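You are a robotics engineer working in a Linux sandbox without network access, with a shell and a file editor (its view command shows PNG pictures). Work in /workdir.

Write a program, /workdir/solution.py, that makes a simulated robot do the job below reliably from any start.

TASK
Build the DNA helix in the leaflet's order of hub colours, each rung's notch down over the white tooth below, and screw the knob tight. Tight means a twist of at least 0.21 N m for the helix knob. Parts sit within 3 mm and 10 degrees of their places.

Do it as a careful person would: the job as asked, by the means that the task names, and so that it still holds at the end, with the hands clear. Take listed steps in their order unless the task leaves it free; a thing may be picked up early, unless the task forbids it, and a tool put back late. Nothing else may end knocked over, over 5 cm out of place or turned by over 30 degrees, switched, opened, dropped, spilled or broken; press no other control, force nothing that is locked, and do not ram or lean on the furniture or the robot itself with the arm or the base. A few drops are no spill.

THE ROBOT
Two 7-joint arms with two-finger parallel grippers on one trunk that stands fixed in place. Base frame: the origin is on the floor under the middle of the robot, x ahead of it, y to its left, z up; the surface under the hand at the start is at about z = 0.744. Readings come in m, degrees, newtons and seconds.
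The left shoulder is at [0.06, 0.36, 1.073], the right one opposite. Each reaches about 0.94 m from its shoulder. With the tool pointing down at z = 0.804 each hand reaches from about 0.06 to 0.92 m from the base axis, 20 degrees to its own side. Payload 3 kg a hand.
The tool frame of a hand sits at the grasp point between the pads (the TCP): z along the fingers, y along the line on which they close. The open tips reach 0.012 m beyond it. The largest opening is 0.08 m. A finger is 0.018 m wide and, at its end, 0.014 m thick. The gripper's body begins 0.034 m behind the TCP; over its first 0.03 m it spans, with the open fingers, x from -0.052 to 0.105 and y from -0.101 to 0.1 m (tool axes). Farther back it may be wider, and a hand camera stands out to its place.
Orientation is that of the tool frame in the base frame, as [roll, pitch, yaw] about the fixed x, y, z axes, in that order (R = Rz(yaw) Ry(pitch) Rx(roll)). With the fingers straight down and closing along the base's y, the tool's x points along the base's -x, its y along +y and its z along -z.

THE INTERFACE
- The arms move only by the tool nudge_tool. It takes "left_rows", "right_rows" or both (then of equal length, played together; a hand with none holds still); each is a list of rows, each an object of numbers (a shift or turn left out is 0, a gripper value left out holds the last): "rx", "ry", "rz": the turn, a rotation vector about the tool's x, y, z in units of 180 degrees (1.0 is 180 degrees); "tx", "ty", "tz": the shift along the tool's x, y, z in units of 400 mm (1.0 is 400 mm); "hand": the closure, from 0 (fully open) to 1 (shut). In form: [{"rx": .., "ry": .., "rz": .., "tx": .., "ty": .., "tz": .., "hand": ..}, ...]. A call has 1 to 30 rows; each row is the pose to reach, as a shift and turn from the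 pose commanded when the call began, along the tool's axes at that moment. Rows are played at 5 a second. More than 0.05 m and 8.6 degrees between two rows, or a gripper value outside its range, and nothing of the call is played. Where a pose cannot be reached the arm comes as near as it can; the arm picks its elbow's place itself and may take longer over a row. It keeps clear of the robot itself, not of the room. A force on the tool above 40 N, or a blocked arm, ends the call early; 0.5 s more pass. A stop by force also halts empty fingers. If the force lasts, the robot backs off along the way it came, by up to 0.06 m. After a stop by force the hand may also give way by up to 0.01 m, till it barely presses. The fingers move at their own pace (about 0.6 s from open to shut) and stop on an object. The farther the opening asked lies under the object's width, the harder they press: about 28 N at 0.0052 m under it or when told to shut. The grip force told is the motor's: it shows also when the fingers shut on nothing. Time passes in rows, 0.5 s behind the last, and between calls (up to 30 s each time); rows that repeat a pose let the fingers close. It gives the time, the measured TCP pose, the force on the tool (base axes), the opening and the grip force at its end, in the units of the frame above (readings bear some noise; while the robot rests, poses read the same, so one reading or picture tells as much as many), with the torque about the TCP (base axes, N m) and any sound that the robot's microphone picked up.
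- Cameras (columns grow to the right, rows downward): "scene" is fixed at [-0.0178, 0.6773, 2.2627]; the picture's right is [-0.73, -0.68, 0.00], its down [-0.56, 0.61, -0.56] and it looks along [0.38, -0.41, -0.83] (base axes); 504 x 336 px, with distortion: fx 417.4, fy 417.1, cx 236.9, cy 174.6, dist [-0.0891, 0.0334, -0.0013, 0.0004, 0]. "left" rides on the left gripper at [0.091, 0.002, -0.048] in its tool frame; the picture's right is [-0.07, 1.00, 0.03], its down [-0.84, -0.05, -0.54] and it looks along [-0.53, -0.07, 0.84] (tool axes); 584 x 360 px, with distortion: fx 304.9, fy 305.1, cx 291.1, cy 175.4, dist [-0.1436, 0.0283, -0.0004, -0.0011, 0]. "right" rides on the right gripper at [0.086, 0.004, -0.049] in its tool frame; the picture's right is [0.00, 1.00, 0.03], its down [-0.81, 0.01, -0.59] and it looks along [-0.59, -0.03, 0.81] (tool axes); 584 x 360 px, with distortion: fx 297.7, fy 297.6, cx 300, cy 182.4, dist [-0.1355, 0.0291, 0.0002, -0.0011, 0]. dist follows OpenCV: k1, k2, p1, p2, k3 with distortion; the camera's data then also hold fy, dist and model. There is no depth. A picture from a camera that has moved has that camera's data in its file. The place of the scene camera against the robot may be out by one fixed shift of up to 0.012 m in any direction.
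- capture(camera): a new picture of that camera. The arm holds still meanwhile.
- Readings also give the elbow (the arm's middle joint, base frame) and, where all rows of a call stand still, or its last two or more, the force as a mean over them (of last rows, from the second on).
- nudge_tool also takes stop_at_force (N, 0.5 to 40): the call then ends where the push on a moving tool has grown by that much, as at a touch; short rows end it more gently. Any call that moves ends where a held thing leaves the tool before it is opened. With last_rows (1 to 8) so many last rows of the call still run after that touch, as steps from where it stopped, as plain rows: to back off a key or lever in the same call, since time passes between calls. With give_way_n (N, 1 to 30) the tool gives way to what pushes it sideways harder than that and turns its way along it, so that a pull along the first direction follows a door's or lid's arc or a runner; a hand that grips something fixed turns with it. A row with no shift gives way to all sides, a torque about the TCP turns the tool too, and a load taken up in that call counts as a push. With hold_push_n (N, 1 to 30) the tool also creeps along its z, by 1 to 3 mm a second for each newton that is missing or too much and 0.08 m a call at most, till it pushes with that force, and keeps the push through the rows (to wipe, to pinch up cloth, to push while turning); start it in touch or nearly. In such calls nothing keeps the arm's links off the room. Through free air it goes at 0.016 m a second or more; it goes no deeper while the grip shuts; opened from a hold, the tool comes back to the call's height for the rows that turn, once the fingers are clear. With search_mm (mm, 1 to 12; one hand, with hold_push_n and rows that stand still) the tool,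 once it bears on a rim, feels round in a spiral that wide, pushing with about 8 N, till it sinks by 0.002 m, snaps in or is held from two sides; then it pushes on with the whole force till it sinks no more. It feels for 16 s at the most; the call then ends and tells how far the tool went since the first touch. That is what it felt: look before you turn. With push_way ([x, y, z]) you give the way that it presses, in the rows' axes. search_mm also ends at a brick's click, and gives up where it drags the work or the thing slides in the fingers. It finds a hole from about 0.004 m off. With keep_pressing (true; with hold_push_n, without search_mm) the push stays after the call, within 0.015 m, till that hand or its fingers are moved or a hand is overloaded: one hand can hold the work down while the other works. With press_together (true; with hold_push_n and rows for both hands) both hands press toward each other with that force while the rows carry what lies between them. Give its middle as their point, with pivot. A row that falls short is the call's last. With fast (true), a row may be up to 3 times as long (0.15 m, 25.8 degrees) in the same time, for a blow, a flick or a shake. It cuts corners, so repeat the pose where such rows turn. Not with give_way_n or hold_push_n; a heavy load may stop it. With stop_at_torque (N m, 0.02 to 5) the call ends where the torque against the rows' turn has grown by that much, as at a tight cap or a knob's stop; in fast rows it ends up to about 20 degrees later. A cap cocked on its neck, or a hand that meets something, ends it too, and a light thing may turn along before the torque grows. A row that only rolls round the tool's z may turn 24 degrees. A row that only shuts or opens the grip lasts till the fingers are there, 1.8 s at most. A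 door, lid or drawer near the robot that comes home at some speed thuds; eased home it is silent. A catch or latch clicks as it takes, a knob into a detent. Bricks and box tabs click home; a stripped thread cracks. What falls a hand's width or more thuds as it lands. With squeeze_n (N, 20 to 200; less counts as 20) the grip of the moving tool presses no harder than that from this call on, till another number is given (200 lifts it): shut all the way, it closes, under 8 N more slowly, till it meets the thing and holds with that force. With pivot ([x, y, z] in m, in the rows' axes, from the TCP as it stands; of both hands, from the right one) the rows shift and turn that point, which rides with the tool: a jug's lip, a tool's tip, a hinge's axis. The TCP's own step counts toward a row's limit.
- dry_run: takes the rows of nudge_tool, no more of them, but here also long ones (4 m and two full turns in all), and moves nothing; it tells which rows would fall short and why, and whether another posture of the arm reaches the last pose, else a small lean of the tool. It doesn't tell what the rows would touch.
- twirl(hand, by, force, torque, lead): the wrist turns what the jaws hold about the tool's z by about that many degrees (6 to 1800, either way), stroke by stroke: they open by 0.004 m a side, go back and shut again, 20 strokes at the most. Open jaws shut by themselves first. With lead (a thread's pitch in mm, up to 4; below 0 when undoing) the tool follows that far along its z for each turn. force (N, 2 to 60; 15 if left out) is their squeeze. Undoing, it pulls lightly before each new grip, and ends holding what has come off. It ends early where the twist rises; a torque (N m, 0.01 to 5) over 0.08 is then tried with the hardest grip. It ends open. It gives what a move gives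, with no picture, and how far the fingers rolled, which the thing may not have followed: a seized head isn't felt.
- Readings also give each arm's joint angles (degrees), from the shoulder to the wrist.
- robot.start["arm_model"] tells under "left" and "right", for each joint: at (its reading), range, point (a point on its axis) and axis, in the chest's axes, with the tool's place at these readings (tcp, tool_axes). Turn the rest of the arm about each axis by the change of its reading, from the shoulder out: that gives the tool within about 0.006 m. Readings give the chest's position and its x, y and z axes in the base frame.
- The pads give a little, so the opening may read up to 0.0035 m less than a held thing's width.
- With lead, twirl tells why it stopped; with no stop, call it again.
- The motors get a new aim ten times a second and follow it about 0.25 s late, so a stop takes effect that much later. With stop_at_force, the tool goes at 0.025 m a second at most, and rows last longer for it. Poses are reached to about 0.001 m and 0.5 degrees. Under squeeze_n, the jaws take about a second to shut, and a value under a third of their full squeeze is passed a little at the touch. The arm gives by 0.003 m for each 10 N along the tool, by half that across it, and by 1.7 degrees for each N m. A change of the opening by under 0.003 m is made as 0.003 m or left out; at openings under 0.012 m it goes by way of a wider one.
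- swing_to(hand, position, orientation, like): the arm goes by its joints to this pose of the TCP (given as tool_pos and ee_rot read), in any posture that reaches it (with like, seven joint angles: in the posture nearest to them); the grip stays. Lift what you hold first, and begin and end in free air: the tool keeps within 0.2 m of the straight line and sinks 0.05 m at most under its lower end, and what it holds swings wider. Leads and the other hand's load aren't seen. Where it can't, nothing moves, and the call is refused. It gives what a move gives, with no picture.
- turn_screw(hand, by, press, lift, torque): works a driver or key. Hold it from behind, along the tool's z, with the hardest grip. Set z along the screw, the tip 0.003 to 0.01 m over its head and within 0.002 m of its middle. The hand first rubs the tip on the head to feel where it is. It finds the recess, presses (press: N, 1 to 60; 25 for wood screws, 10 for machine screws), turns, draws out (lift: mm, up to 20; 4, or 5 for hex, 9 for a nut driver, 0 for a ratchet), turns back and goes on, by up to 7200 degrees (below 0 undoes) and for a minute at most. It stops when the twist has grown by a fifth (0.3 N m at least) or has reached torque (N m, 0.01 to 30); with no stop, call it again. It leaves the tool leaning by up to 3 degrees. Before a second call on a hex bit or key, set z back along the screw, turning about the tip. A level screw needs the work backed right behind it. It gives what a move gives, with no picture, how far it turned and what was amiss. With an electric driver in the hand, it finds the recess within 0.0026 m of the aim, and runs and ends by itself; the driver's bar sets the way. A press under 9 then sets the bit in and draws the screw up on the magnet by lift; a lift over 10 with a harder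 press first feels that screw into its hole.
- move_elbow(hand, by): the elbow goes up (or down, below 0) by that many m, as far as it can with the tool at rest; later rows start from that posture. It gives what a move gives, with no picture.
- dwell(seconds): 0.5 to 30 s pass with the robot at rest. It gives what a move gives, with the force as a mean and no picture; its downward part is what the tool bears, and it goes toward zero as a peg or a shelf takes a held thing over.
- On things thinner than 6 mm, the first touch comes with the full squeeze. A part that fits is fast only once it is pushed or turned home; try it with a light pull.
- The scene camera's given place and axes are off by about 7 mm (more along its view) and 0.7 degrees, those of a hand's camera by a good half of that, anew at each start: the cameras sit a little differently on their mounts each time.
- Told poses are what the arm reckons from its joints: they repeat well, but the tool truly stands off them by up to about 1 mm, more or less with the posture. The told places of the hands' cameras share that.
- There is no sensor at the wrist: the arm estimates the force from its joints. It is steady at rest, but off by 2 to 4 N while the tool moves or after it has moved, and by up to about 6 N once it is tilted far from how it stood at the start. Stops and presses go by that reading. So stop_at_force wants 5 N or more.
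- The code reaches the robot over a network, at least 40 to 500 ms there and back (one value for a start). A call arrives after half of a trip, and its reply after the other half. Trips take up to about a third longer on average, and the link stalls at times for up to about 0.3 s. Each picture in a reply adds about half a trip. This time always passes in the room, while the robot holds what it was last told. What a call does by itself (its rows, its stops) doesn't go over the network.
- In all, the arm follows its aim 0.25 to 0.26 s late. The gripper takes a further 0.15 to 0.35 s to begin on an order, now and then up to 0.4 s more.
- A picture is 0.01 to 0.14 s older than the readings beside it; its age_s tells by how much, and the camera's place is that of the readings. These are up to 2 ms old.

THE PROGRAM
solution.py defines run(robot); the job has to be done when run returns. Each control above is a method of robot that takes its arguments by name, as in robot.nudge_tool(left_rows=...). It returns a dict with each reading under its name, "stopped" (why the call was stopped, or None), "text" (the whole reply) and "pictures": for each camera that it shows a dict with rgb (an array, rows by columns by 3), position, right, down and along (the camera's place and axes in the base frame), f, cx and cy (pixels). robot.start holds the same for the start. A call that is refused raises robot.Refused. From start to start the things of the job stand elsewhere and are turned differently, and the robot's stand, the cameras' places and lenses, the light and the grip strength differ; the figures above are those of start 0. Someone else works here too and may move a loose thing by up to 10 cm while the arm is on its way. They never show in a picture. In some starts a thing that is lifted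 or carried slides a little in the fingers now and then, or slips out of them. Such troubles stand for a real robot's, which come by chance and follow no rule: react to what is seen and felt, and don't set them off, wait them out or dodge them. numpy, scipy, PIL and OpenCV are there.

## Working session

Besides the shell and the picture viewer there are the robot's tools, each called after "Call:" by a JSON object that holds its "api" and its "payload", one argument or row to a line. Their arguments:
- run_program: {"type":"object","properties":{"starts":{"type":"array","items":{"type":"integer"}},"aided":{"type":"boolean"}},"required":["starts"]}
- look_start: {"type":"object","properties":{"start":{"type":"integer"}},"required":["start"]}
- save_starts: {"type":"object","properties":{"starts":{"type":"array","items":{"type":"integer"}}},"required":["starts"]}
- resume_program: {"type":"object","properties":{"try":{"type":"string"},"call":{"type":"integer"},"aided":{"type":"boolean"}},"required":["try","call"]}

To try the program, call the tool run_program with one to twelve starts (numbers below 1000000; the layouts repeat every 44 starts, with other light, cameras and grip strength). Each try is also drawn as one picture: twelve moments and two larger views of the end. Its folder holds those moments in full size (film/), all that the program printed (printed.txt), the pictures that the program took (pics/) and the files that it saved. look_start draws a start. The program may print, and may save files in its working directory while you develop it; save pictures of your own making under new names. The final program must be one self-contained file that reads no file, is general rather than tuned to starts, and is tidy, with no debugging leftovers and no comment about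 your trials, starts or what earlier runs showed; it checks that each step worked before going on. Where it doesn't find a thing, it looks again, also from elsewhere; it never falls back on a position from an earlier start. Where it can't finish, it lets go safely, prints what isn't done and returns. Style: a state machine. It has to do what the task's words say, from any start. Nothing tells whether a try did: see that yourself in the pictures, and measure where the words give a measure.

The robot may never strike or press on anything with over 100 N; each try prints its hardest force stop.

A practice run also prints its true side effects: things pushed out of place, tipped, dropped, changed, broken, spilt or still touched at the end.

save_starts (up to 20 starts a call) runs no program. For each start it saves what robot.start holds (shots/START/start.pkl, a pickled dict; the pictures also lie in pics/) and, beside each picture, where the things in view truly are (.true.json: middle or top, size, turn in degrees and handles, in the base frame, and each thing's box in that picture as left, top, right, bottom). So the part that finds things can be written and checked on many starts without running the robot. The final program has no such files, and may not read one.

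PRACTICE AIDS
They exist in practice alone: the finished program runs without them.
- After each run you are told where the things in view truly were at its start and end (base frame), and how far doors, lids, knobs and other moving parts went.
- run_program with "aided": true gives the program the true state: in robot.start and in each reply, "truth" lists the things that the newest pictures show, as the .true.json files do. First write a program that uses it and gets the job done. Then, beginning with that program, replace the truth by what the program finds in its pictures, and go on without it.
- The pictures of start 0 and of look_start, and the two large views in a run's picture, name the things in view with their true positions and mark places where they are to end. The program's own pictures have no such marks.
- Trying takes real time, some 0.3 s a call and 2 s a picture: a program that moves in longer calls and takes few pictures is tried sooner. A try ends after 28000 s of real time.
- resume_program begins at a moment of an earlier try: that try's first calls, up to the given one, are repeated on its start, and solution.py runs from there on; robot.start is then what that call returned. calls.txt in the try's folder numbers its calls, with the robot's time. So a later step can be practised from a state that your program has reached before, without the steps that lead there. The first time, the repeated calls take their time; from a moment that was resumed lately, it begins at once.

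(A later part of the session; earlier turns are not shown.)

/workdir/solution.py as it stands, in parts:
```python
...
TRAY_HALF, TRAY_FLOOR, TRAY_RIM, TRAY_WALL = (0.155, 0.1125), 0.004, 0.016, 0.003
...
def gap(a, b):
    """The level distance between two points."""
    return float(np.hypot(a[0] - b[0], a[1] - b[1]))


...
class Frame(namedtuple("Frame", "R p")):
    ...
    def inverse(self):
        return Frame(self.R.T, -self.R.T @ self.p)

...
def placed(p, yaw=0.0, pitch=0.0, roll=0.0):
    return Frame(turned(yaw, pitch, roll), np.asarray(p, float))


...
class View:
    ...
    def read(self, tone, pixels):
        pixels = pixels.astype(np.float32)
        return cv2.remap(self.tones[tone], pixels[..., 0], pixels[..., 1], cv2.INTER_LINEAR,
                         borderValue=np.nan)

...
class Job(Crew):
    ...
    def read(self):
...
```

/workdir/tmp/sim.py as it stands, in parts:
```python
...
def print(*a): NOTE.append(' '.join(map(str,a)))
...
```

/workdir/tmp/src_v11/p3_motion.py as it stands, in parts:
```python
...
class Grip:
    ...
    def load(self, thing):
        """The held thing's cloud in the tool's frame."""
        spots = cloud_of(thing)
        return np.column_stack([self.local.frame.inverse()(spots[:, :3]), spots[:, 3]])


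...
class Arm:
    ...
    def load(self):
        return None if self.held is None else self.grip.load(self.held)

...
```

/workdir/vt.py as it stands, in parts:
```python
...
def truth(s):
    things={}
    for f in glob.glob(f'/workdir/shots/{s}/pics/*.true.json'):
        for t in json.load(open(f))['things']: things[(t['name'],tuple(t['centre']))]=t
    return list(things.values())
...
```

View /workdir/tmp/w3.png

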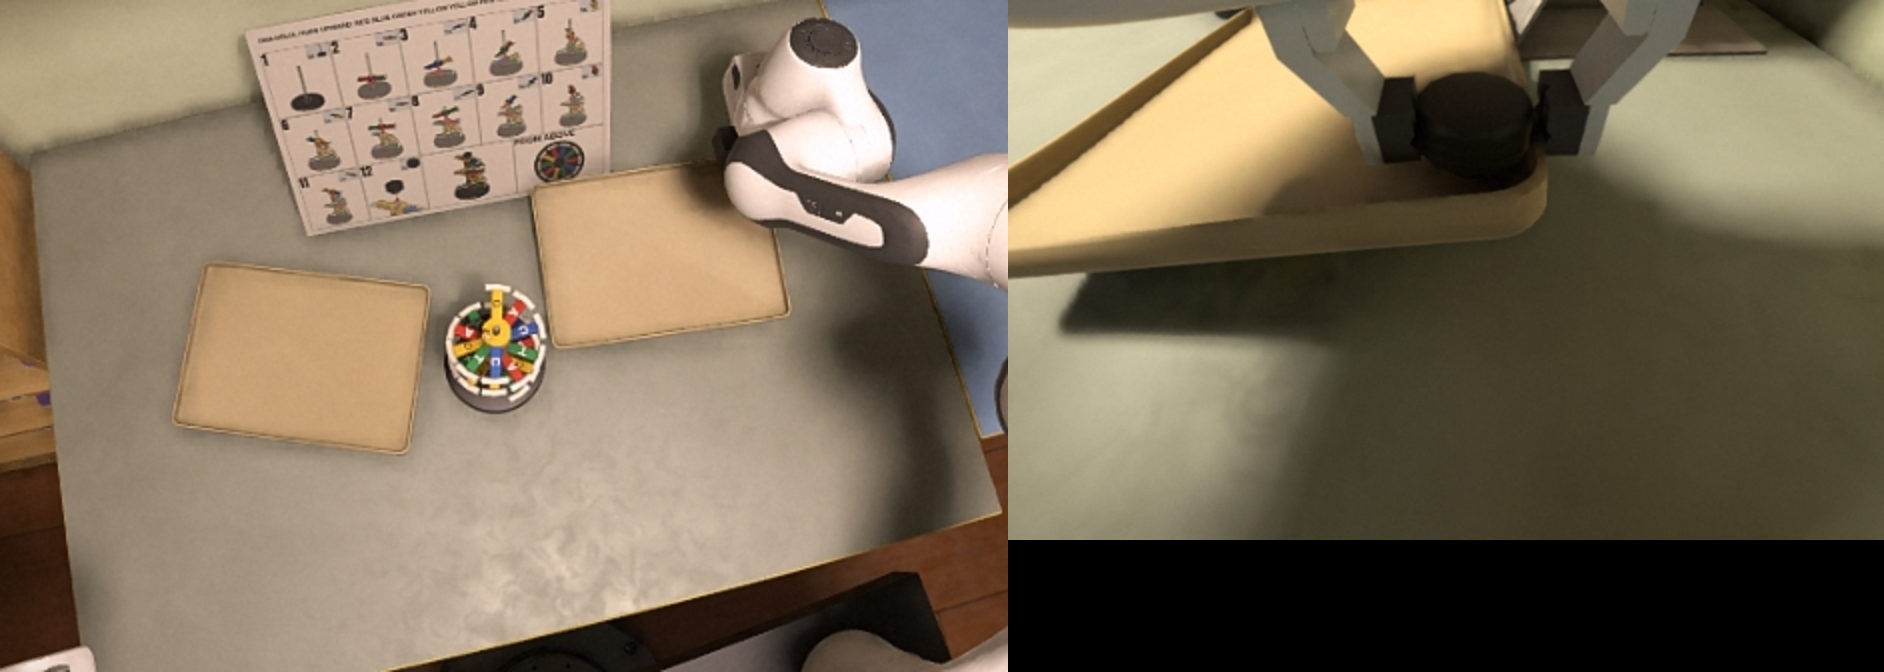

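```bash
cd /workdir; cat src/p2_vision.py | sed -n 1,470p
```

```text
# ---------------------------------------------------------------------------- shapes
# A part is convex. Its tone names what marks it out in a picture; without one it only hides.
Part = namedtuple("Part", "points tone")


def drum(radius, low, high, tone=None):
    ring = heading(np.arange(0.0, 360.0, 6.0)) * radius
    return Part(np.vstack([ring + UP * low, ring + UP * high]), tone)


def block(xs, ys, zs, tone=None):
    return Part(np.array(list(product(xs, ys, zs)), float), tone)


@lru_cache
def rung_parts(colour):
    """The hub, the two bars, the two caps, the hub's top face and hole, the tooth and the notch."""
    across, heights = (-BAR_HALF, BAR_HALF), (BAR_LOW, BAR_HIGH)
    tooth = drum(0.003, HUB_HEIGHT, HUB_HEIGHT + TOOTH_HEIGHT).points
    return [drum(HUB_RADIUS, 0.0, HUB_HEIGHT, colour),
            block((-BAR_END, -BAR_ROOT), across, heights, colour),
            block((BAR_ROOT, BAR_END), across, heights, PARTNER[colour]),
            *(block((side * BAR_END, side * RUNG_HALF), (-CAP_HALF, CAP_HALF), (0.001, 0.014))
              for side in (-1, 1)),
            drum(HUB_RADIUS, HUB_HEIGHT, HUB_HEIGHT, "any"),
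            drum(HOLE_RADIUS, HUB_HEIGHT, HUB_HEIGHT, "dark"),
            Part(tooth + heading(NOTCH + TWIST) * TOOTH_ORBIT, None),
            block((-0.004, 0.004), (-HUB_RADIUS, -0.012), (0.0, HUB_HEIGHT))]


BASE_PARTS = [drum(BASE_RADIUS, 0.0, BASE_HEIGHT, "black")]
ROD_PARTS = [drum(ROD_RADIUS, COLLAR_TOP, ROD_TOP, "any")]
STAND_PARTS = BASE_PARTS + ROD_PARTS + [drum(HUB_RADIUS, COLLAR_TOP, COLLAR_TOP, "any")]
KNOB_PARTS = [drum(HEAD_RADIUS, STEM_HEIGHT, KNOB_HEIGHT - 0.001, "black"),
              drum(STEM_RADIUS, 0.0, STEM_HEIGHT, "black")]
TRAY_PARTS = [block((-TRAY_HALF[0], TRAY_HALF[0]), (-TRAY_HALF[1], TRAY_HALF[1]),
                    (0.0, TRAY_RIM), "tan")]


def parts_of(thing):
    """The thing's parts in the level frame at its place."""
    if thing.colour:
        return rung_parts(thing.colour)
    rest = Thing(np.zeros(3), lean=thing.lean).frame
    return [Part(rest(part.points), part.tone) for part in KNOB_PARTS]


def finger_parts(opening, margin):
    """The two fingers in the tool's frame."""
    inner = opening / 2 - margin
    tips = block((-0.009 - margin, 0.009 + margin), (inner, inner + 0.014 + 2 * margin),
                 (0.012 + margin,)).points
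    roots = block((-0.012 - margin, 0.012 + margin), (inner, inner + 0.03 + 2 * margin),
                  (-0.04,)).points
    return [Part(np.vstack([tips, roots]) * (1, side, 1), None) for side in (-1, 1)]


def moved(parts, frame):
    """The parts as mere screens, put in this frame."""
    return [Part(frame(part.points), None) for part in parts]


# ---------------------------------------------------------------------------- pictures
def told_frame(picture):
    axes = np.array([picture["right"], picture["down"], picture["along"]], float).T
    return Frame(Rotation.from_matrix(axes).as_matrix(), np.array(picture["position"], float))


class View:
    """A picture with the place of its camera. What the screens hide reads as NaN."""

    def __init__(self, picture, frame, cast, screens=()):
        self.picture, self.frame, self.cast = picture, frame, cast
        self.focal = np.array([picture["f"], picture.get("fy", picture["f"])])
        self.centre = np.array([picture["cx"], picture["cy"]])
        self.dist = np.array(picture.get("dist", np.zeros(5)), float)
        self.blind = np.zeros(picture["rgb"].shape[:2], np.uint8)
        for screen in screens:
            hull = cv2.convexHull(np.round(self.project(screen.points)).astype(np.int32))
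            cv2.fillConvexPoly(self.blind, hull, 1)

    @property
    def rgb(self):
        return (self.picture["rgb"] / self.cast).astype(np.float32)

    def project(self, points, frame=None):
        local = (frame or self.frame).inverse()(points)
        depth = np.maximum(local[..., 2], 0.01)
        x, y = local[..., 0] / depth, local[..., 1] / depth
        k1, k2, p1, p2, k3 = self.dist
        r2 = np.minimum(x * x + y * y, 3.0)
        gain = 1 + r2 * (k1 + r2 * (k2 + r2 * k3))
        bent = np.stack([x * (gain + 2 * p1 * y) + p2 * (r2 + 2 * x * x),
                         y * (gain + 2 * p2 * x) + p1 * (r2 + 2 * y * y)], axis=-1)
        return np.clip(bent * self.focal + self.centre, -1e4, 1e4)

    @cached_property
    def tones(self):
        """For each tone a picture that rises by about 1 from the background to the thing."""
        smooth = cv2.GaussianBlur(self.rgb, (0, 0), 0.6)
        smooth[self.blind > 0] = np.nan
        total = smooth.sum(axis=2) + 15.0
        red, green, blue = np.moveaxis(smooth, 2, 0) / total
        chroma = (red - green) / np.sqrt(2) + 1j * (red + green - 2 * blue) / np.sqrt(6)
        tones = {"dark": -2.0 * np.log(total), "vivid": np.abs(chroma) / 0.25}
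        for colour, (hue, span, depth) in PAINTS.items():
            tint = chroma * np.exp(-1j * np.radians(hue)) / depth
            off_hue = np.abs(tint.imag) / np.tan(np.radians(span))
            tones[colour] = np.clip(tint.real - off_hue, 0, None)
        tan = (chroma * np.exp(-1j * np.radians(TRAY_HUE))).real
        tones["tan"] = np.clip(tan, 0.0, 0.07) / 0.05
        tones["black"] = tones["dark"] - 0.4 * tones["tan"]
        tones["any"] = np.dstack([tones["dark"], 4 * chroma.real, 4 * chroma.imag])
        return {name: layer.astype(np.float32) for name, layer in tones.items()}

    def read(self, tone, pixels):
        pixels = pixels.astype(np.float32)
        return cv2.remap(self.tones[tone], pixels[..., 0], pixels[..., 1], cv2.INTER_LINEAR,
                         borderValue=np.nan)

    def sample(self, tone, points):
        return self.read(tone, self.project(points))

    def paint(self, colour, points):
        """From 0 to 1, how surely each point shows in this colour."""
        return np.clip((self.sample(colour, points) - 0.4) / 0.2, 0.0, 1.0)


def level_grid(middle, half_x, half_y, step):
    """Points of a level patch, rows along x and columns along y."""
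    xs, ys = np.meshgrid(np.arange(-half_x, half_x, step), np.arange(-half_y, half_y, step),
                         indexing="ij")
    return middle + np.stack([xs, ys, np.zeros_like(xs)], axis=-1)


def colour_cast(views, grid):
    """The tint of the grey table, which is the least warm of the large things in this patch."""
    rgb = np.array([cv2.remap(cv2.blur(view.rgb, (7, 7)), view.project(grid).astype(np.float32),
                              None, cv2.INTER_NEAREST) for view in views])
    rgb = rgb[np.isfinite([view.sample("dark", grid) for view in views]) & (rgb.min(axis=3) > 30)]
    tints = rgb / rgb.mean(axis=1, keepdims=True)
    by_warmth = tints[np.argsort(tints[:, 0] - tints[:, 2])]
    cast = np.median(by_warmth[len(tints) // 5:len(tints) * 3 // 10], axis=0)
    for _ in range(5):
        cast = tints[np.linalg.norm(tints - cast, axis=1) < 0.06].mean(axis=0)
    return cast


def mean_seen(layers, least=1):
    """The mean of the layers without what is hidden, made up with zeros to this many."""
    return np.nansum(layers, axis=0) / np.maximum(np.isfinite(layers).sum(axis=0), least)


def peaks(score, floor, apart):
    """Indices of the local maxima above the floor, best first."""
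    crest = cv2.dilate(score, np.ones((apart, apart), np.uint8))
    found = np.argwhere((score >= crest) & (score > floor))
    return sorted(map(tuple, found), key=lambda index: -score[index])


# ---------------------------------------------------------------------------- outline fitting
SWELL = 0.6
LONG_REACHES = (7, 5, 3, 2, 1.5)
Fit = namedtuple("Fit", "frame support seen")


def outline(view, frame, parts, screens):
    """Yields tone, points (in the thing's frame) and outward picture normals along the parts'
    outlines, without the stretches that lie behind another part, merge with one of the same
    tone, or meet a screen. A flat part is a marking on top, which hides nothing."""
    solids = [frame(part.points) for part in parts] + [screen.points for screen in screens]
    tones = [part.tone for part in parts] + [None] * len(screens)
    marking = [np.ptp(part.points[:, 2]) == 0 for part in parts] + [False] * len(screens)
    depths = [np.linalg.norm(points.mean(axis=0) - view.frame.p) for points in solids[:len(parts)]]
    depths += [0.0] * len(screens)
    flats = [view.project(points) for points in solids]
    rings = [cv2.convexHull(flat.astype(np.float32), returnPoints=False)[:, 0] for flat in flats]
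    walls = []
    for flat, ring in zip(flats, rings):
        sides = np.roll(flat[ring], -1, axis=0) - flat[ring]
        lengths = np.linalg.norm(sides, axis=1) + 1e-9
        walls.append((flat[ring], sides[:, ::-1] * (1, -1) / lengths[:, None], lengths))
    for index, part in enumerate(parts):
        if part.tone is None:
            continue
        _, normals, lengths = walls[index]
        ends = np.cumsum(lengths)
        marks = np.linspace(0.0, ends[-1], int(np.clip(ends[-1] / 2, 8, 400)), endpoint=False)
        side = np.searchsorted(ends, marks, side="right")
        corners = part.points[rings[index]]
        left = ((ends[side] - marks) / lengths[side])[:, None]
        points = corners[side] * left + np.roll(corners, -1, axis=0)[side] * (1 - left)
        pixels = view.project(frame(points))
        depth = np.linalg.norm(frame(points) - view.frame.p, axis=1)
        free = np.ones(len(points), bool)
        for other, (starts, outward, _) in enumerate(walls):
            if other == index or marking[other] or marking[index] and tones[other]:
                continue
            outside = np.max(pixels @ outward.T - np.sum(starts * outward, axis=1), axis=1)
            if tones[other] == part.tone or marking[index] or other >= len(parts):
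                free &= outside > 1.0
            else:
                free &= (outside > -2.0) | (depth < depths[other])
        if free.any():
            yield part.tone, points[free], normals[side][free]


def edges(view, tone, pixels, normals, reach):
    """Where the tone falls off along each normal: the offset in pixels, whether there is such
    an edge, and whether the place shows in the picture at all."""
    steps = np.arange(-reach - 1.5, reach + 1.6, 0.5)
    profile = view.read(tone, pixels[:, None] + steps[:, None] * normals[:, None])
    fall = profile[:, :-4] - profile[:, 4:]
    if tone == "any":
        fall = np.linalg.norm(fall, axis=2)
    visible = np.isfinite(fall).all(axis=1)
    fall = np.nan_to_num(fall)
    steps = steps[2:-2]
    crest = (fall[:, 1:-1] >= fall[:, :-2]) & (fall[:, 1:-1] > fall[:, 2:])
    merit = crest * fall[:, 1:-1] * np.exp(-0.5 * (steps[1:-1] / reach) ** 2)
    best = np.argmax(merit, axis=1)
    before, peak, after = (fall[np.arange(len(fall)), best + shift] for shift in range(3))
    bend = np.maximum(2 * peak - before - after, 1e-6)
    offset = steps[best + 1] + 0.25 * np.clip((after - before) / bend, -1, 1)
    return offset, visible & (merit.max(axis=1) > 0.12), visible


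def nudged(frame, change):
    """The frame after a small shift (m) and turn (degrees) along its own x, y, z."""
    return frame @ placed(change[:3], change[5], change[4], change[3])


def fit_outline(views, parts, frame, spread, screens=(), reaches=(5, 3, 2, 1.5, 1.5)):
    """Moves the frame till the parts' outlines lie on the edges in the views. The spread says
    how far it may be off along and about its x, y and z. Blur makes a thing look a little larger
    or smaller all round, which is fitted too. Support is the share of the outline in view that
    found its edge."""
    spread = np.append(spread, SWELL)
    change = np.zeros(7)
    support = seen = 0
    for reach in reaches:
        now = nudged(frame, change * spread)
        probes = [nudged(frame, (change + 0.01 * axis) * spread) for axis in np.eye(6, 7)]
        slopes, offsets, seen = [np.zeros((0, 7))], [np.zeros(0)], 0
        for view in views:
            for tone, points, normals in outline(view, now, parts, screens):
                pixels = view.project(now(points))
                offset, found, visible = edges(view, tone, pixels + normals * SWELL * change[6],
                                               normals, reach)
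                slope = [np.sum((view.project(probe(points)) - pixels) * normals, axis=1) / 0.01
                         for probe in probes] + [np.full(len(points), SWELL)]
                slopes.append(np.transpose(slope)[found])
                offsets.append(offset[found])
                seen += int(visible.sum())
        slopes, offsets = np.vstack(slopes), np.concatenate(offsets)
        step = np.zeros(7)
        for width in (reach, reach / 2, reach / 3, reach / 3):
            weights = 0.5 / (1 + ((offsets - slopes @ step) / width) ** 2) ** 2
            weighted = slopes.T * weights
            step = np.linalg.solve(weighted @ slopes + np.eye(7), weighted @ offsets - change)
        change += step
        support = np.sum(np.abs(offsets - slopes @ step) < 1.0) / max(seen, 1)
    return Fit(nudged(frame, change * spread), support, seen)


def fit_thing(views, parts, frame, spread, screens=()):
    """The bars pin a rung down except along their length, so several places are tried."""
    fits = [fit_outline(views, parts, frame @ placed((slide, 0.0, 0.0)), spread, screens)
            for slide in (0.0, 0.005, -0.005)]
    return max(fits, key=lambda fit: fit.support)


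def flat_spread(shift, turn):
    return (shift, shift, 0.0, 0.0, 0.0, turn)


def upright(frame, colour=""):
    return Thing(frame.p, bearing(frame.R[:, 0]), colour)


# ---------------------------------------------------------------------------- finding things
YAWS = np.arange(0.0, 360.0, 4.0)


def bar_match(views, hub, colour):
    """For each of the YAWS, from 0 to 1, how well a rung's two bars show around this point."""
    spokes = heading(YAWS)[:, None] * np.linspace(0.021, 0.044, 8)[:, None]
    own, other = (
        mean_seen(np.hstack([view.paint(tone, hub + side * spokes) for view in views]).T, 8)
        for tone, side in ((colour, -1), (PARTNER[colour], 1)))
    return gaussian_filter1d(np.sqrt(own * other), 1.5, mode="wrap")


def find_rungs(view, middle, half_x, half_y, ground, support=0.5):
    """The rungs within this patch, taken to lie flat; ground(p) is the floor's point under p."""
    grid = level_grid(middle + UP * BAR_HIGH, half_x, half_y, 0.002)
    disc = cv2.getStructuringElement(cv2.MORPH_ELLIPSE, (15, 15)).astype(np.float32)
    hints = []
    for colour in PAINTS:
        filled = cv2.filter2D(np.nan_to_num(view.paint(colour, grid)), -1, disc / disc.sum())
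        for index in peaks(cv2.GaussianBlur(filled, (0, 0), 1.0), 0.55, 9):
            bars = bar_match([view], grid[index], colour)
            if bars.max() > 0.35:
                hints.append((bars.max() + filled[index], colour,
                              placed(ground(grid[index]), YAWS[np.argmax(bars)])))
    rungs = []
    for _, colour, frame in sorted(hints, key=lambda hint: -hint[0]):
        fit = fit_thing([view], rung_parts(colour), frame @ placed((0.003, 0.0, 0.0)),
                        flat_spread(0.005, 8.0))
        rung = upright(fit.frame, colour)
        if fit.support > support and not any(map(rung.is_like, rungs)):
            rungs.append(rung)
    return rungs


def lettering(views, rung):
    """Above zero if the views show white letters on the side taken for the rung's top, and
    none on the other side."""
    frame, evidence = rung.frame, 0.0
    for view in views:
        facing = unit(view.frame.p - frame.p) @ frame.R[:, 2]
        marks = []
        for side, tone in ((-1, rung.colour), (1, PARTNER[rung.colour])):
            middle = np.array([side * 0.033, 0.0005, BAR_HIGH if facing > 0 else BAR_LOW])
            face = frame(level_grid(middle, 0.0115, 0.003, 0.001))
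            paint = np.mean(view.sample(tone, face) + view.sample("dark", face), axis=1)
            if tone != "yellow" and np.isfinite(paint).all():
                marks.append(min(paint[:5].max(), paint[-5:].max()) - paint[6:-6].min())
        evidence += (facing - np.clip(facing, -0.3, 0.3)) * (max(marks, default=0.6) - 0.6)
    return evidence


def rung_as_it_lies(views, hint):
    """(support, rung) at about the hint's place, however it leans or has rolled."""
    middles = np.array([level_grid(hint.middle + UP * rise, 0.018, 0.018, 0.003)
                        for rise in np.arange(0.0, 0.025, 0.004)]).reshape(-1, 1, 3)
    spine, best = np.linspace(0.017, 0.047, 8)[:, None], (-1.0,)
    stretches = ((hint.colour, -spine), (hint.colour, spine - 0.032), (PARTNER[hint.colour], spine))
    for yaw, lean in product(hint.yaw + np.arange(-12, 13, 4), np.arange(-25, 26, 5)):
        along = turned(yaw, lean)[:, 0]
        score = mean_seen([np.minimum(view.sample(tone, middles + along * stretch), 0.9).T
                           for view in views for tone, stretch in stretches]).mean(axis=0)
        best = max(best, (score.max(), yaw, lean, np.argmax(score)))
    _, yaw, lean, index = best
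    parts = [Part(part.points - UP * HUB_HEIGHT / 2, part.tone)
             for part in rung_parts(hint.colour)[:-2]]
    spread = (0.003, 0.003, 0.003, 15.0, 4.0, 4.0)
    fits = [fit_outline(views, parts, placed(middles[index, 0], yaw, lean, roll), spread,
                        reaches=LONG_REACHES) for roll in range(-80, 81, 20)]
    fit = fit_outline(views, parts, max(fits, key=lambda fit: fit.support).frame, spread)
    yaw, lean, roll = Rotation.from_matrix(fit.frame.R).as_euler("ZYX", degrees=True)
    rung = Thing(hint.p, yaw, hint.colour, lean, roll).around(fit.frame.p)
    return fit.support, replace(rung, roll=wrap(roll + 180.0 * (lettering(views, rung) < 0)))


def fit_threaded(views, rung, foot):
    """The fit of a rung on the rod, which may be down at its place or up on the tooth."""
    rod = moved([drum(ROD_RADIUS, rung.p[2] - foot[2] + HUB_HEIGHT, ROD_TOP)], placed(foot))
    fits = [fit_outline(views, parts_of(rung), placed(rung.p + UP * lift, rung.yaw),
                        (0.0004, 0.0004, 0.003, 1.5, 1.5, 3.0), rod) for lift in (0.0, 0.0035)]
    return max(fits, key=lambda fit: fit.support)


def find_threaded(views, goal, foot):
    """The rung of the goal's colour that is on the rod at about its height, however turned."""
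    bars = bar_match(views, goal.p + UP * BAR_HIGH, goal.colour)
    top = goal.p + UP * HUB_HEIGHT + 0.011 * heading(YAWS)[None]
    hub = mean_seen(np.ravel([view.paint(goal.colour, top) for view in views]))
    fit = fit_threaded(views, replace(goal, yaw=YAWS[np.argmax(bars)]), foot)
    if bars.max() > 0.45 and hub > 0.5 and fit.support > 0.3:
        return upright(fit.frame, goal.colour)
    return None


def best_fitting(views, parts, hints, support):
    """Of the hints (score, place), the places where this round thing fits, the best first."""
    fits = [(score, fit_outline(views, parts, placed(place), flat_spread(0.005, 0.0),
                                reaches=LONG_REACHES)) for score, place in hints[:15]]
    fits.sort(key=lambda item: -item[0] * item[1].support ** 2)
    return [fit.frame.p for _, fit in fits if fit.support > support]


def find_stands(views, middle, half_x, half_y, stack):
    """Places of the stand, the likeliest first. It is known by the near half of its dark rim,
    which the stack (parts in the stand's frame) does not hide."""
    grid = level_grid(middle, half_x, half_y, 0.004)
    rims = []
    for view, way in product(views, heading(np.arange(0.0, 360.0, 15.0))):
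        inside, outside = (grid + UP * 0.6 * BASE_HEIGHT + way * (BASE_RADIUS + more)
                           for more in (-0.003, 0.011))
        rim = np.tanh(view.sample("black", inside) - view.sample("black", outside))
        rim -= view.sample("vivid", inside) > 0.5
        rims.append(np.where((view.frame.p - inside) @ way > -0.03, rim, np.nan))
    score = cv2.GaussianBlur(mean_seen(rims, 16), (0, 0), 0.8)
    hints = [(score[index], grid[index]) for index in peaks(score, 0.4, 15)]
    return best_fitting(views, BASE_PARTS + stack, hints, 0.15)


def find_knobs(views, middle, half_x, half_y, support):
    """Places of the knob, a dark spot with light on most sides, the likeliest first."""
    grid, lift = level_grid(middle, half_x, half_y, 0.003), UP * 0.7 * KNOB_HEIGHT
    disc = cv2.getStructuringElement(cv2.MORPH_ELLIPSE, (9, 9))
    scores = []
    for view in views:
        black = view.sample("black", grid + lift) - 3.0 * (view.sample("vivid", grid + lift) > 0.5)
        seen, total = (cv2.filter2D(np.float32(layer), -1, disc / disc.sum())
                       for layer in (np.isfinite(black), np.nan_to_num(black)))
        around = [view.sample("black", grid + lift + way * (KNOB_RADIUS + 0.01))
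                  for way in heading(np.arange(0.0, 360.0, 30.0))]
        contrast = total / np.where(seen > 0.6, seen, np.nan) - around
        scores.append(np.sort(contrast, axis=0)[2:7].mean(axis=0))
    score = cv2.GaussianBlur(mean_seen(scores), (0, 0), 1.0)
    hints = [(score[index], grid[index]) for index in peaks(score, 0.4, 9)]
    return best_fitting(views, KNOB_PARTS, hints, support)


def knob_as_it_lies(views, place):
    """(support, knob) at about this place: upright, on its head, on its rim or on its side."""
    options = []
    for lean, yaw in ((0.0, 0.0), (180.0, 0.0), *product((FALLEN_LEAN, 90.0), range(0, 360, 40))):
        fit = fit_outline(views, parts_of(Thing(place, lean=lean)), placed(place, yaw),
                          flat_spread(0.005, 15.0), reaches=LONG_REACHES)
        options.append((fit.support + 0.08 * (lean == 0), replace(upright(fit.frame), lean=lean)))
    return max(options, key=lambda option: option[0])


def find_trays(views, middle, half_x, half_y):
    """The trays on the table at the middle's height."""
    step = 0.004
    length, width = (2 * half / step for half in TRAY_HALF)
    hints = []
    for yaw in np.arange(0.0, 180.0, 4.0):
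        reach = np.hypot(half_x, half_y)
        grid = placed(middle + UP * TRAY_RIM, yaw)(level_grid(np.zeros(3), reach, reach, step))
        tan = mean_seen(np.sign([view.sample("tan", grid) - 0.45 for view in views]))
        inner, edge, outer = (cv2.boxFilter(tan, -1, (round(width + grow), round(length + grow)),
                                            normalize=False) for grow in (-8, 0, 8))
        score = (2 * edge - inner - outer) / (16 * (length + width))
        hints += [(score[index], placed(grid[index] - UP * TRAY_RIM, yaw))
                  for index in peaks(score, 0.45, 25)]
    trays = []
    for _, frame in sorted(hints, key=lambda hint: -hint[0]):
        if len(trays) < 2 and all(gap(tray.p, frame.p) > 0.2 for tray in trays):
            trays.append(upright(fit_outline(views, TRAY_PARTS, frame,
                                             flat_spread(0.01, 3.0)).frame))
    return trays


def find_tooth(views, foot):
    """The yaw of the bare stand, from the white tooth on its collar; None if none stands out.
    All views find it together; then those in which the rod does not hide it tell its middle."""
    yaws = np.arange(0.0, 360.0)
    orbits = np.linspace(TOOTH_ORBIT, HUB_RADIUS, 5)[:, None, None]
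    lights, hidden = [], []
    for view in views:
        frame = fit_outline([view], STAND_PARTS, placed(foot), (0.002, 0.002, 0.001, 0, 0, 0)).frame
        ring = frame(heading(yaws + NOTCH) * orbits + UP * (COLLAR_TOP + 0.45 * TOOTH_HEIGHT))
        lights.append(-view.sample("dark", ring).mean(axis=0) / 2)
        hidden.append(np.abs(wrap(yaws + NOTCH - bearing(frame.p - view.frame.p))) < 30.0)
    smooth = np.where(hidden, np.nan, gaussian_filter1d(lights, 5.0, mode="wrap"))
    beside = np.fmax(np.roll(smooth, 30, axis=1), np.roll(smooth, -30, axis=1))
    score = gaussian_filter1d(mean_seen(smooth - beside, 2), 3.0, mode="wrap")
    best = np.argmax(score)
    aside = wrap(yaws - yaws[best])
    if score[best] <= max(0.06, 2.0 * score[np.abs(aside) > 30].max()):
        return None
    lights = np.array(lights)[np.isfinite(smooth[:, best])]
    shine = np.nan_to_num(lights - np.nanmedian(lights, axis=1)[:, None]) * (np.abs(aside) < 25)
```

```bash
cd /workdir; cat > tmp/firstlast.py <<'E'
import sys,glob,numpy as np
from PIL import Image, ImageDraw
ds=sorted(glob.glob(f'runs/{sys.argv[1]}_start*'))
W,H=504,336;n=4
m=Image.new('RGB',(W*n,H*((len(ds)+n-1)//n)))
for i,d in enumerate(ds):
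    fs=sorted(glob.glob(d+'/film/*.png'))
    a,b=(np.asarray(Image.open(f).convert('RGB').resize((W,H))).astype(float) for f in (fs[0],fs[-1]))
    im=Image.fromarray(((a+b)/2*1.2).clip(0,255).astype('uint8'))
    ImageDraw.Draw(im).text((4,4),d.split('start')[1],fill=(255,0,255))
    m.paste(im,((i%n)*W,(i//n)*H))
m.save('tmp/firstlast.png')
E
python3 tmp/firstlast.py 047; cat off.py; ls runs | sed 's/_start.*//' | uniq -c | tail -22; ls runs/046_start34 | head -20
```

```text
# offline: rebuild a Job from a pickled state
exec(open('/workdir/vt.py').read())
def _dec(v, arms=None):
    if isinstance(v, list): return [_dec(x, arms) for x in v]
    if isinstance(v, tuple) and v and isinstance(v[0], str):
        k = v[0]
        if k == 'Arm': return arms[v[1] == 'right']
        if k == 'State': return State[v[1]]
        if k == 'Frame': return Frame(v[1], v[2])
        if k == 'Pose': return Pose(*v[1:])
        if k in ('Thing', 'Grip', 'Room'): return globals()[k](**{a: _dec(b, arms) for a, b in v[1].items()})
    return v
def load_job(path):
    d = pickle.load(open(path, 'rb'))
    job = Job.__new__(Job); arms = [Arm.__new__(Arm), Arm.__new__(Arm)]
    for a, s in zip(arms, d['arms']):
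        a.failed_poses = []; a.__dict__.update({k: _dec(v, arms) for k, v in s.items()}); a.readings = d['readings']
    job.wary = False; job.lost_at = None; job.missed_at = []; job.looked_in_vain = []
    job.__dict__.update({k: _dec(v, arms) for k, v in d['job'].items()}); job.arms = arms; job.truth = d['truth']
    return job
from PIL import Image
def load_shot(job, path, opening=0.08):
    pic = json.load(open(path[:-4] + '.json')); pic['rgb'] = np.array(Image.open(path).convert('RGB'))
    arm = job.arms['right' in os.path.basename(path)]
    tool = told_frame(pic) @ arm.mount.inverse()
    return arm, (pic, moved(finger_parts(opening, 0.006), tool))
def load_view(job, path, screens=(), opening=0.08):
    arm, shot = load_shot(job, path, opening); return arm.develop(shot, screens)

def load_cap(path):
    job = load_job(path); d = pickle.load(open(path, 'rb'))
    arm = job.arms[d['hand'] == 'right']; job.who = d['who']; job.n = int(os.path.basename(path)[4:8])
    shot = (d['pic'], moved(finger_parts(float(arm.reading('opening')), 0.006), arm.tool()))
    return job, arm, shot
def caps(run, pat='*'): return sorted(glob.glob(f'/workdir/runs/{run}/cap_*_{pat}.pkl'))
def near_truth(job, p, name='helix rung'):
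    T = [t for t in job.truth if t['name'] == name]
    return min(T, key=lambda t: np.linalg.norm(np.array(t['centre']) - p - UP * .009)) if T else None
      1 026
      1 027
      1 028
      1 029
      1 031
      1 032
      3 033
     12 034
     12 035
      1 036
      1 037
      1 038
     12 039
      1 040
     12 041
     10 042
      1 043
      1 044
      1 045
      1 046
     12 047
      1 048
calls.txt
cap_1088_check_rung_left.pkl
cap_1091_check_rung_left.pkl
cap_1094_check_rung_left.pkl
cap_1099_check_rung_right.pkl
cap_1103_check_rung_right.pkl
cap_1107_check_rung_right.pkl
cap_1119_check_rung_left.pkl
cap_1123_check_rung_left.pkl
cap_1127_check_rung_left.pkl
cap_1134_check_rung_right.pkl
cap_1138_check_rung_right.pkl
cap_1141_check_rung_right.pkl
cap_1144_fetch_right.pkl
cap_1147_fetch_right.pkl
cap_1150_fetch_right.pkl
cap_1166_survey_left.pkl
cap_1169_survey_left.pkl
cap_1174_survey_right.pkl
cap_1177_survey_right.pkl
```

View /workdir/tmp/firstlast.png

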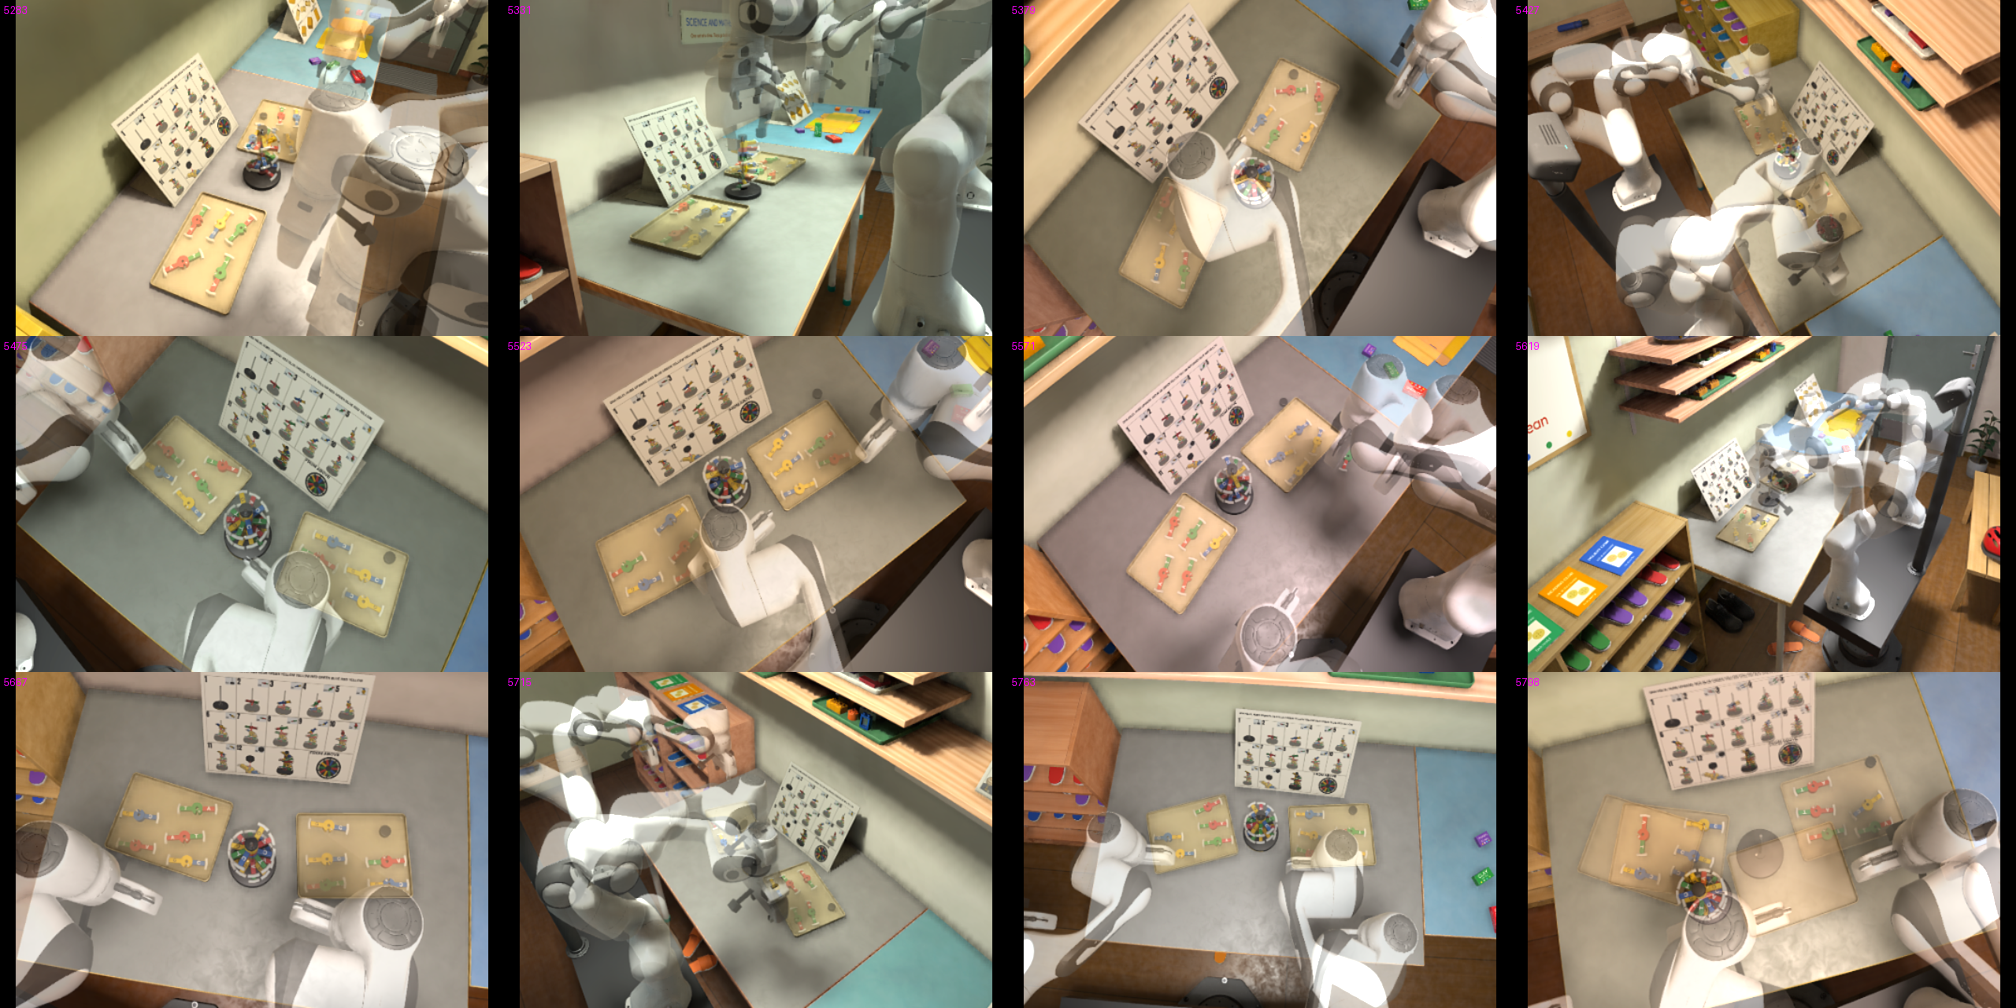

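```bash
cd /workdir; ls shots | wc -l; cat vt.py; python3 - <<'E'
import json,glob,numpy as np
f=glob.glob('shots/34/**/*scene.true.json',recursive=True); print(f)
t=json.load(open(f[0])); t=t if isinstance(t,list) else t.get('things',t)
for x in t:
    if 'tray' in x['name'] or 'knob' in x['name'] or 'stand' in x['name']: print(x)
E
grep -h "pick " runs/03[459]_*/log.txt runs/04[0-6]_*/log.txt | grep "w 0.031" | awk '{print $4,$7,$9,$11,$13}' | sort | uniq -c | sort -rn | head -20
```

```text
51
# offline helpers for the vision part
import pickle,glob,json,time,sys
import os
for _f in sorted(glob.glob('/workdir/src/p[1-4]_*.py')): exec(compile(open(_f).read(),_f,'exec'))
def snaps(run,tag='*'):
    out=[]
    for f in sorted(glob.glob(f'/workdir/runs/{run}/snap_*_{tag}.pkl')):
        d=pickle.load(open(f,'rb')); d['name']=os.path.basename(f)[5:-4]
        c=np.array(d['pic']['position']); r=d['read']
        d['hand']=min(('left','right'),key=lambda h:np.linalg.norm(c-r[h+'_tool_pos']))
        e=r[d['hand']+'_ee_rot']; d['tool']=placed(r[d['hand']+'_tool_pos'],e[2],e[1],e[0]); d['opening']=r[d['hand']+'_opening']
        out.append(d)
    return out
def truth(s):
    things={}
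    for f in glob.glob(f'/workdir/shots/{s}/pics/*.true.json'):
        for t in json.load(open(f))['things']: things[(t['name'],tuple(t['centre']))]=t
    return list(things.values())
def mkview(d,cast,fix=None):
    fr=told_frame(d['pic'])
    if fix is not None: fr=fr@fix
    return View(d['pic'],fr,cast,moved(finger_parts(d['opening'],0.006),d['tool']))
def draw(view,items,scale=2,box=None,g=0.7):
    im=(255*np.clip(view.rgb/255.,0,1)**g).astype(np.uint8)[...,::-1].copy()
    im[view.blind>0]//=2
    im=cv2.resize(im,None,fx=scale,fy=scale,interpolation=cv2.INTER_CUBIC)
    for fr,parts,scr in items:
        for tone,pts,nrm in outline(view,fr,parts,scr):
            for u in view.project(fr(pts)):
                cv2.circle(im,(int(round((u[0]+.5)*scale-.5)),int(round((u[1]+.5)*scale-.5))),0 if scale<3 else 1,(255,0,255),-1)
    if box is not None: im=im[int(box[1]*scale):int(box[3]*scale),int(box[0]*scale):int(box[2]*scale)]
    return im[::-1,::-1]
def tile(ims,cols,out):
    H=max(i.shape[0] for i in ims); W=max(i.shape[1] for i in ims)
    ims=[cv2.copyMakeBorder(np.ascontiguousarray(i),0,H-i.shape[0],0,W-i.shape[1],0) for i in ims]
    while len(ims)%cols: ims.append(np.zeros_like(ims[0]))
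    cv2.imwrite(out,np.vstack([np.hstack(ims[i:i+cols]) for i in range(0,len(ims),cols)]))
np.set_printoptions(precision=4,suppress=True,linewidth=160)
['shots/34/pics/000_scene.true.json']
{'name': 'helix stand', 'centre': [0.59, -0.068, 0.829], 'size': [0.13, 0.13, 0.191], 'yaw': -165.0, 'tilt': 0, 'foot_top_z': [0.734, 0.925], 'box': [221, 107, 274, 185]}
{'name': 'helix knob', 'centre': [0.73, -0.457, 0.748], 'size': [0.032, 0.032, 0.021], 'yaw': -176.0, 'tilt': 0, 'foot_top_z': [0.738, 0.759]}
{'name': 'left rung tray', 'centre': [0.678, 0.166, 0.742], 'size': [0.31, 0.225, 0.016], 'yaw': -115.0, 'tilt': 0, 'foot_top_z': [0.734, 0.75], 'box': [77, 163, 254, 293]}
{'name': 'right rung tray', 'centre': [0.639, -0.334, 0.742], 'size': [0.31, 0.225, 0.016], 'yaw': -91.0, 'tilt': 0, 'foot_top_z': [0.734, 0.75], 'box': [211, 83, 318, 148]}
     48 True 0.031 0.0 0.05 0.0
      6 True 0.031 8.0 0.05 0.27
      3 True 0.031 20.0 0.05 0.67
      2 True 0.031 14.0 0.042 2.23
      1 True 0.031 27.0 0.042 2.45
      1 True 0.031 14.0 0.05 0.47
      1 True 0.031 127.0 0.045 0.0
      1 True 0.031 0.0 0.042 2.0
      1 True 0.031 0.0 0.041 0.5
      1 True 0.031 -80.0 0.045 0.0
      1 False 0.031 0.0 0.05 0.0
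```

```bash
cd /workdir; cmp solution.py tmp/solution_v11.py && echo "solution is v11"; diff -r src tmp/src_v11 && echo "src is v11"; python3 - <<'E'
exec(open('/workdir/vt.py').read())
for s in sorted(int(d.split('/')[-1]) for d in glob.glob('/workdir/shots/*')):
    T=truth(s)
    k=[t for t in T if t['name']=='helix knob']; tr=[t for t in T if 'tray' in t['name']]
    if not k or not tr: print(s,'unknown'); continue
    k=k[0]; t=min(tr,key=lambda t:gap(t['centre'],k['centre']))
    loc=placed(t['centre'],t['yaw']).inverse()(k['centre'])
    d=(np.array(TRAY_HALF)-np.abs(loc[:2]))*1000
    print(s,k['centre'],d.round(0),'NEAR' if np.abs(d).min()<24 and d.min()>-24 else '', 'CORNER' if 0<d.min() and d.max()<45 else '')
E
```

```text
solution is v11
src is v11
0 [0.855, -0.217, 0.754] [102. -20.] NEAR 
1 [0.845, -0.343, 0.755] [97. 49.]  
2 [0.866, -0.299, 0.754] [-398.  105.]  
3 [0.889, -0.2, 0.757] [113.  42.]  
4 [0.891, -0.352, 0.764] [75. 49.]  
5 [0.759, -0.487, 0.748] [49. 35.]  
6 [0.868, -0.433, 0.758] [95. 28.]  
7 [0.901, -0.293, 0.752] [ 98. -35.]  
8 [0.798, -0.298, 0.748] [104. -28.]  
9 [0.815, -0.425, 0.764] [124.  67.]  
10 [0.733, -0.501, 0.755] [53. 35.]  
11 [0.679, -0.456, 0.752] [37. 70.]  
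12 [0.901, -0.437, 0.748] [19. 27.] NEAR CORNER
13 unknown
14 [0.786, -0.301, 0.752] [101.  48.]  
15 [0.705, -0.262, 0.764] [86. 52.]  
16 [0.765, -0.514, 0.757] [143.  60.]  
17 [0.817, -0.493, 0.751] [ 98. -29.]  
18 [0.717, -0.392, 0.753] [53. 23.] NEAR 
19 [0.902, -0.242, 0.746] [52. 31.]  
20 [0.824, -0.377, 0.761] [68. 38.]  
21 [0.826, -0.294, 0.751] [130. -23.] NEAR 
22 [0.862, -0.514, 0.751] [ 50. -45.]  
23 [0.773, -0.354, 0.753] [ 16. -31.]  
24 [0.796, -0.584, 0.75] [116. -28.]  
25 [0.911, -0.275, 0.763] [87. 29.]  
26 [0.83, -0.31, 0.754] [141. -32.]  
27 [0.818, -0.638, 0.759] [ 54. -18.] NEAR 
28 [0.853, -0.34, 0.75] [50. 53.]  
29 [0.846, -0.486, 0.745] [45. 46.]  
30 [0.711, -0.436, 0.757] [44. 24.] NEAR CORNER
31 [0.834, -0.373, 0.752] [53. 29.]  
32 [0.872, -0.282, 0.751] [135.  34.]  
33 [0.87, -0.218, 0.752] [150. -33.]  
34 [0.73, -0.457, 0.748] [34. 19.] NEAR CORNER
35 [0.905, -0.359, 0.756] [-423.  -51.]  
36 [0.745, -0.362, 0.762] [64. 42.]  
37 [0.693, -0.354, 0.755] [99. 37.]  
38 [0.847, -0.281, 0.759] [131.  49.]  
39 [0.739, -0.4, 0.752] [53. 36.]  
40 [0.661, -0.487, 0.744] [72. 35.]  
41 [0.809, -0.421, 0.764] [19. 33.] NEAR CORNER
42 [0.911, -0.262, 0.75] [144. -34.]  
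43 [0.842, -0.509, 0.762] [67. 26.]  
44 [0.855, -0.217, 0.754] [102. -20.] NEAR 
45 [0.845, -0.343, 0.755] [-436.   23.]  
88 [0.855, -0.217, 0.754] [102. -19.] NEAR 
89 [0.845, -0.344, 0.755] [96. 49.]  
132 [0.855, -0.217, 0.754] [102. -20.] NEAR 
1000 [0.872, -0.282, 0.751] [135.  34.]  
1001 [0.869, -0.219, 0.752] [149. -32.]  
```

```bash
cd /workdir; for r in 044 045 046; do echo == $r; cat runs/${r}_start34/printed.txt; grep -E "pick |close " runs/${r}_start34/log.txt | tail -6 | cut -c1-220; done; for b in 034 035 039 041 042; do echo $b $(ls -d runs/${b}_* | sed 's/.*start//' | awk '{printf "%s(%d) ",$1,$1%44}'); done; echo 047 $(ls -d runs/047_* | sed 's/.*start//' | awk '{printf "%s(%d) ",$1,$1%44}')
```

```text
== 044
[936] THREAD: the red rung has slid in the fingers
[1033] FETCH: the yellow rung did not come into the hand
[1070] FETCH: the right arm was stopped: stopped in row 6 (right hand): the held thing left the tool; the commanded pose is now the measured one
[1222] ALIGN: the rod is not where it was
[1226] RECOVER: the left arm was stopped: stopped in row 24 (left hand): the held thing left the tool; the commanded pose is now the measured one
[1374] FETCH: the left arm was stopped: stopped in row 5 (left hand): the held thing left the tool; the commanded pose is now the measured one
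[1418] FETCH: the left arm was stopped: stopped in row 6 (left hand): the held thing left the tool; the commanded pose is now the measured one
[1559] ALIGN: the knob has slid in the fingers
[1863] The helix is built, and the knob took a twist of 0.26 N m.
calls 1863 clock 2968.5
[1483 2279s] close yellow [ 0.4509 -0.0823  0.7337] -39.7 0 0 true [0.451, -0.083, 0.743] yaw -40.0 tilt 0 z [0.734, 0.753]
[1494 2293s] pick True right w 0.0114 tilt 27.0 op 0.026 cost 0.0 true [0.452, -0.082, 0.793] yaw -40.0 tilt 1 z [0.783, 0.803]
[1538 2354s] close  [ 0.7306 -0.4568  0.7377] 0.3 0 0 true [0.73, -0.457, 0.748] yaw -176.0 tilt 0 z [0.738, 0.759]
[1553 2382s] pick True right w 0.031 tilt 0.0 op 0.05 cost 0.0 true [0.729, -0.455, 0.797] yaw -168.0 tilt 4 z [0.785, 0.808]
[1620 2484s] close  [0.4233 0.0035 0.7337] -0.3 0 0 true [0.423, 0.004, 0.744] yaw 153.0 tilt 0 z [0.734, 0.755]
[1632 2498s] pick True left w 0.031 tilt 0.0 op 0.05 cost 0.0 true [0.423, 0.003, 0.794] yaw 153.0 tilt 0 z [0.784, 0.805]
== 045
[1098] FETCH: a rung has been moved
[1144] FETCH: a rung has been moved
[1193] FETCH: a rung has been moved
[1242] FETCH: a rung has been moved
[1286] FETCH: a rung has been moved
[1330] FETCH: a rung has been moved
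[1374] FETCH: a rung has been moved
[1418] FETCH: a rung has been moved
[1463] FETCH: a rung has been moved
[1507] FETCH: a rung has been moved
[1552] FETCH: a rung has been moved
[1600] FETCH: a rung has been moved
[1649] FETCH: a rung has been moved
[1693] FETCH: a rung has been moved
[1737] FETCH: a rung has been moved
[1782] Not done: 1 rungs are still to be set, and the knob is not tight.
calls 1782 clock 2609.9
== 046
[1160] FETCH: the yellow rung did not come into the hand
[1210] FETCH: a rung has been moved
[1627] The helix is built, and the knob took a twist of 0.25 N m.
calls 1627 clock 2658.7
[1239 1902s] close yellow [ 0.3926 -0.0083  0.7337] -93.1 0 0 true [0.393, -0.008, 0.743] yaw -95.0 tilt 0 z [0.734, 0.753]
[1251 1922s] pick True left w 0.0114 tilt 0.0 op 0.028 cost 0.0 true [0.393, -0.009, 0.793] yaw -93.0 tilt 1 z [0.783, 0.803]
[1272 1962s] close yellow [ 0.4333 -0.2006  0.7337] 173.0 0 0 true [0.433, -0.201, 0.743] yaw 174.0 tilt 0 z [0.734, 0.753]
[1285 1984s] pick True left w 0.0114 tilt 27.0 op 0.026 cost 0.0 true [0.433, -0.2, 0.793] yaw 173.0 tilt 0 z [0.783, 0.802]
[1327 2047s] close  [ 0.73   -0.4565  0.7377] -3.3 0 0 true [0.73, -0.457, 0.748] yaw -176.0 tilt 0 z [0.738, 0.759]
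[1339 2068s] pick True right w 0.031 tilt 0.0 op 0.05 cost 0.0 true [0.729, -0.455, 0.796] yaw -168.0 tilt 4 z [0.785, 0.808]
034 20(20) 21(21) 22(22) 26(26) 28(28) 29(29) 30(30) 31(31) 33(33) 34(34) 36(36) 38(38)
035 107(19) 125(37) 26(26) 30(30) 34(34) 36(36) 38(38) 39(39) 40(40) 41(41) 43(43) 99(11)
039 176(0) 180(4) 181(5) 186(10) 192(16) 193(17) 194(18) 208(32) 30(30) 34(34) 38(38) 40(40)
041 4401(1) 4449(5) 4497(9) 4545(13) 4593(17) 4641(21) 4689(25) 4737(29) 4785(33) 4833(37) 4881(41) 4886(2)
042 194(18) 34(34) 4401(1) 4403(3) 4449(5) 4451(7) 4499(11) 4547(15) 4737(29) 4833(37)
047 5283(3) 5331(7) 5379(11) 5427(15) 5475(19) 5523(23) 5571(27) 5619(31) 5667(35) 5715(39) 5763(43) 5798(34)
```

```bash
cd /workdir; for b in 035 039 041 042; do python3 tmp/firstlast.py $b; cp tmp/firstlast.png tmp/fl_$b.png; done; python3 - <<'E'
from PIL import Image
for name,bs in (('a',('035','039')),('b',('041','042'))):
    ims=[Image.open(f'/workdir/tmp/fl_{b}.png') for b in bs]
    m=Image.new('RGB',(2016,2016))
    for i,im in enumerate(ims): m.paste(im,(0,1008*i))
    m.resize((1600,1600),Image.LANCZOS).save(f'/workdir/tmp/fl_{name}.png')
E
```

```text
(no output)
```

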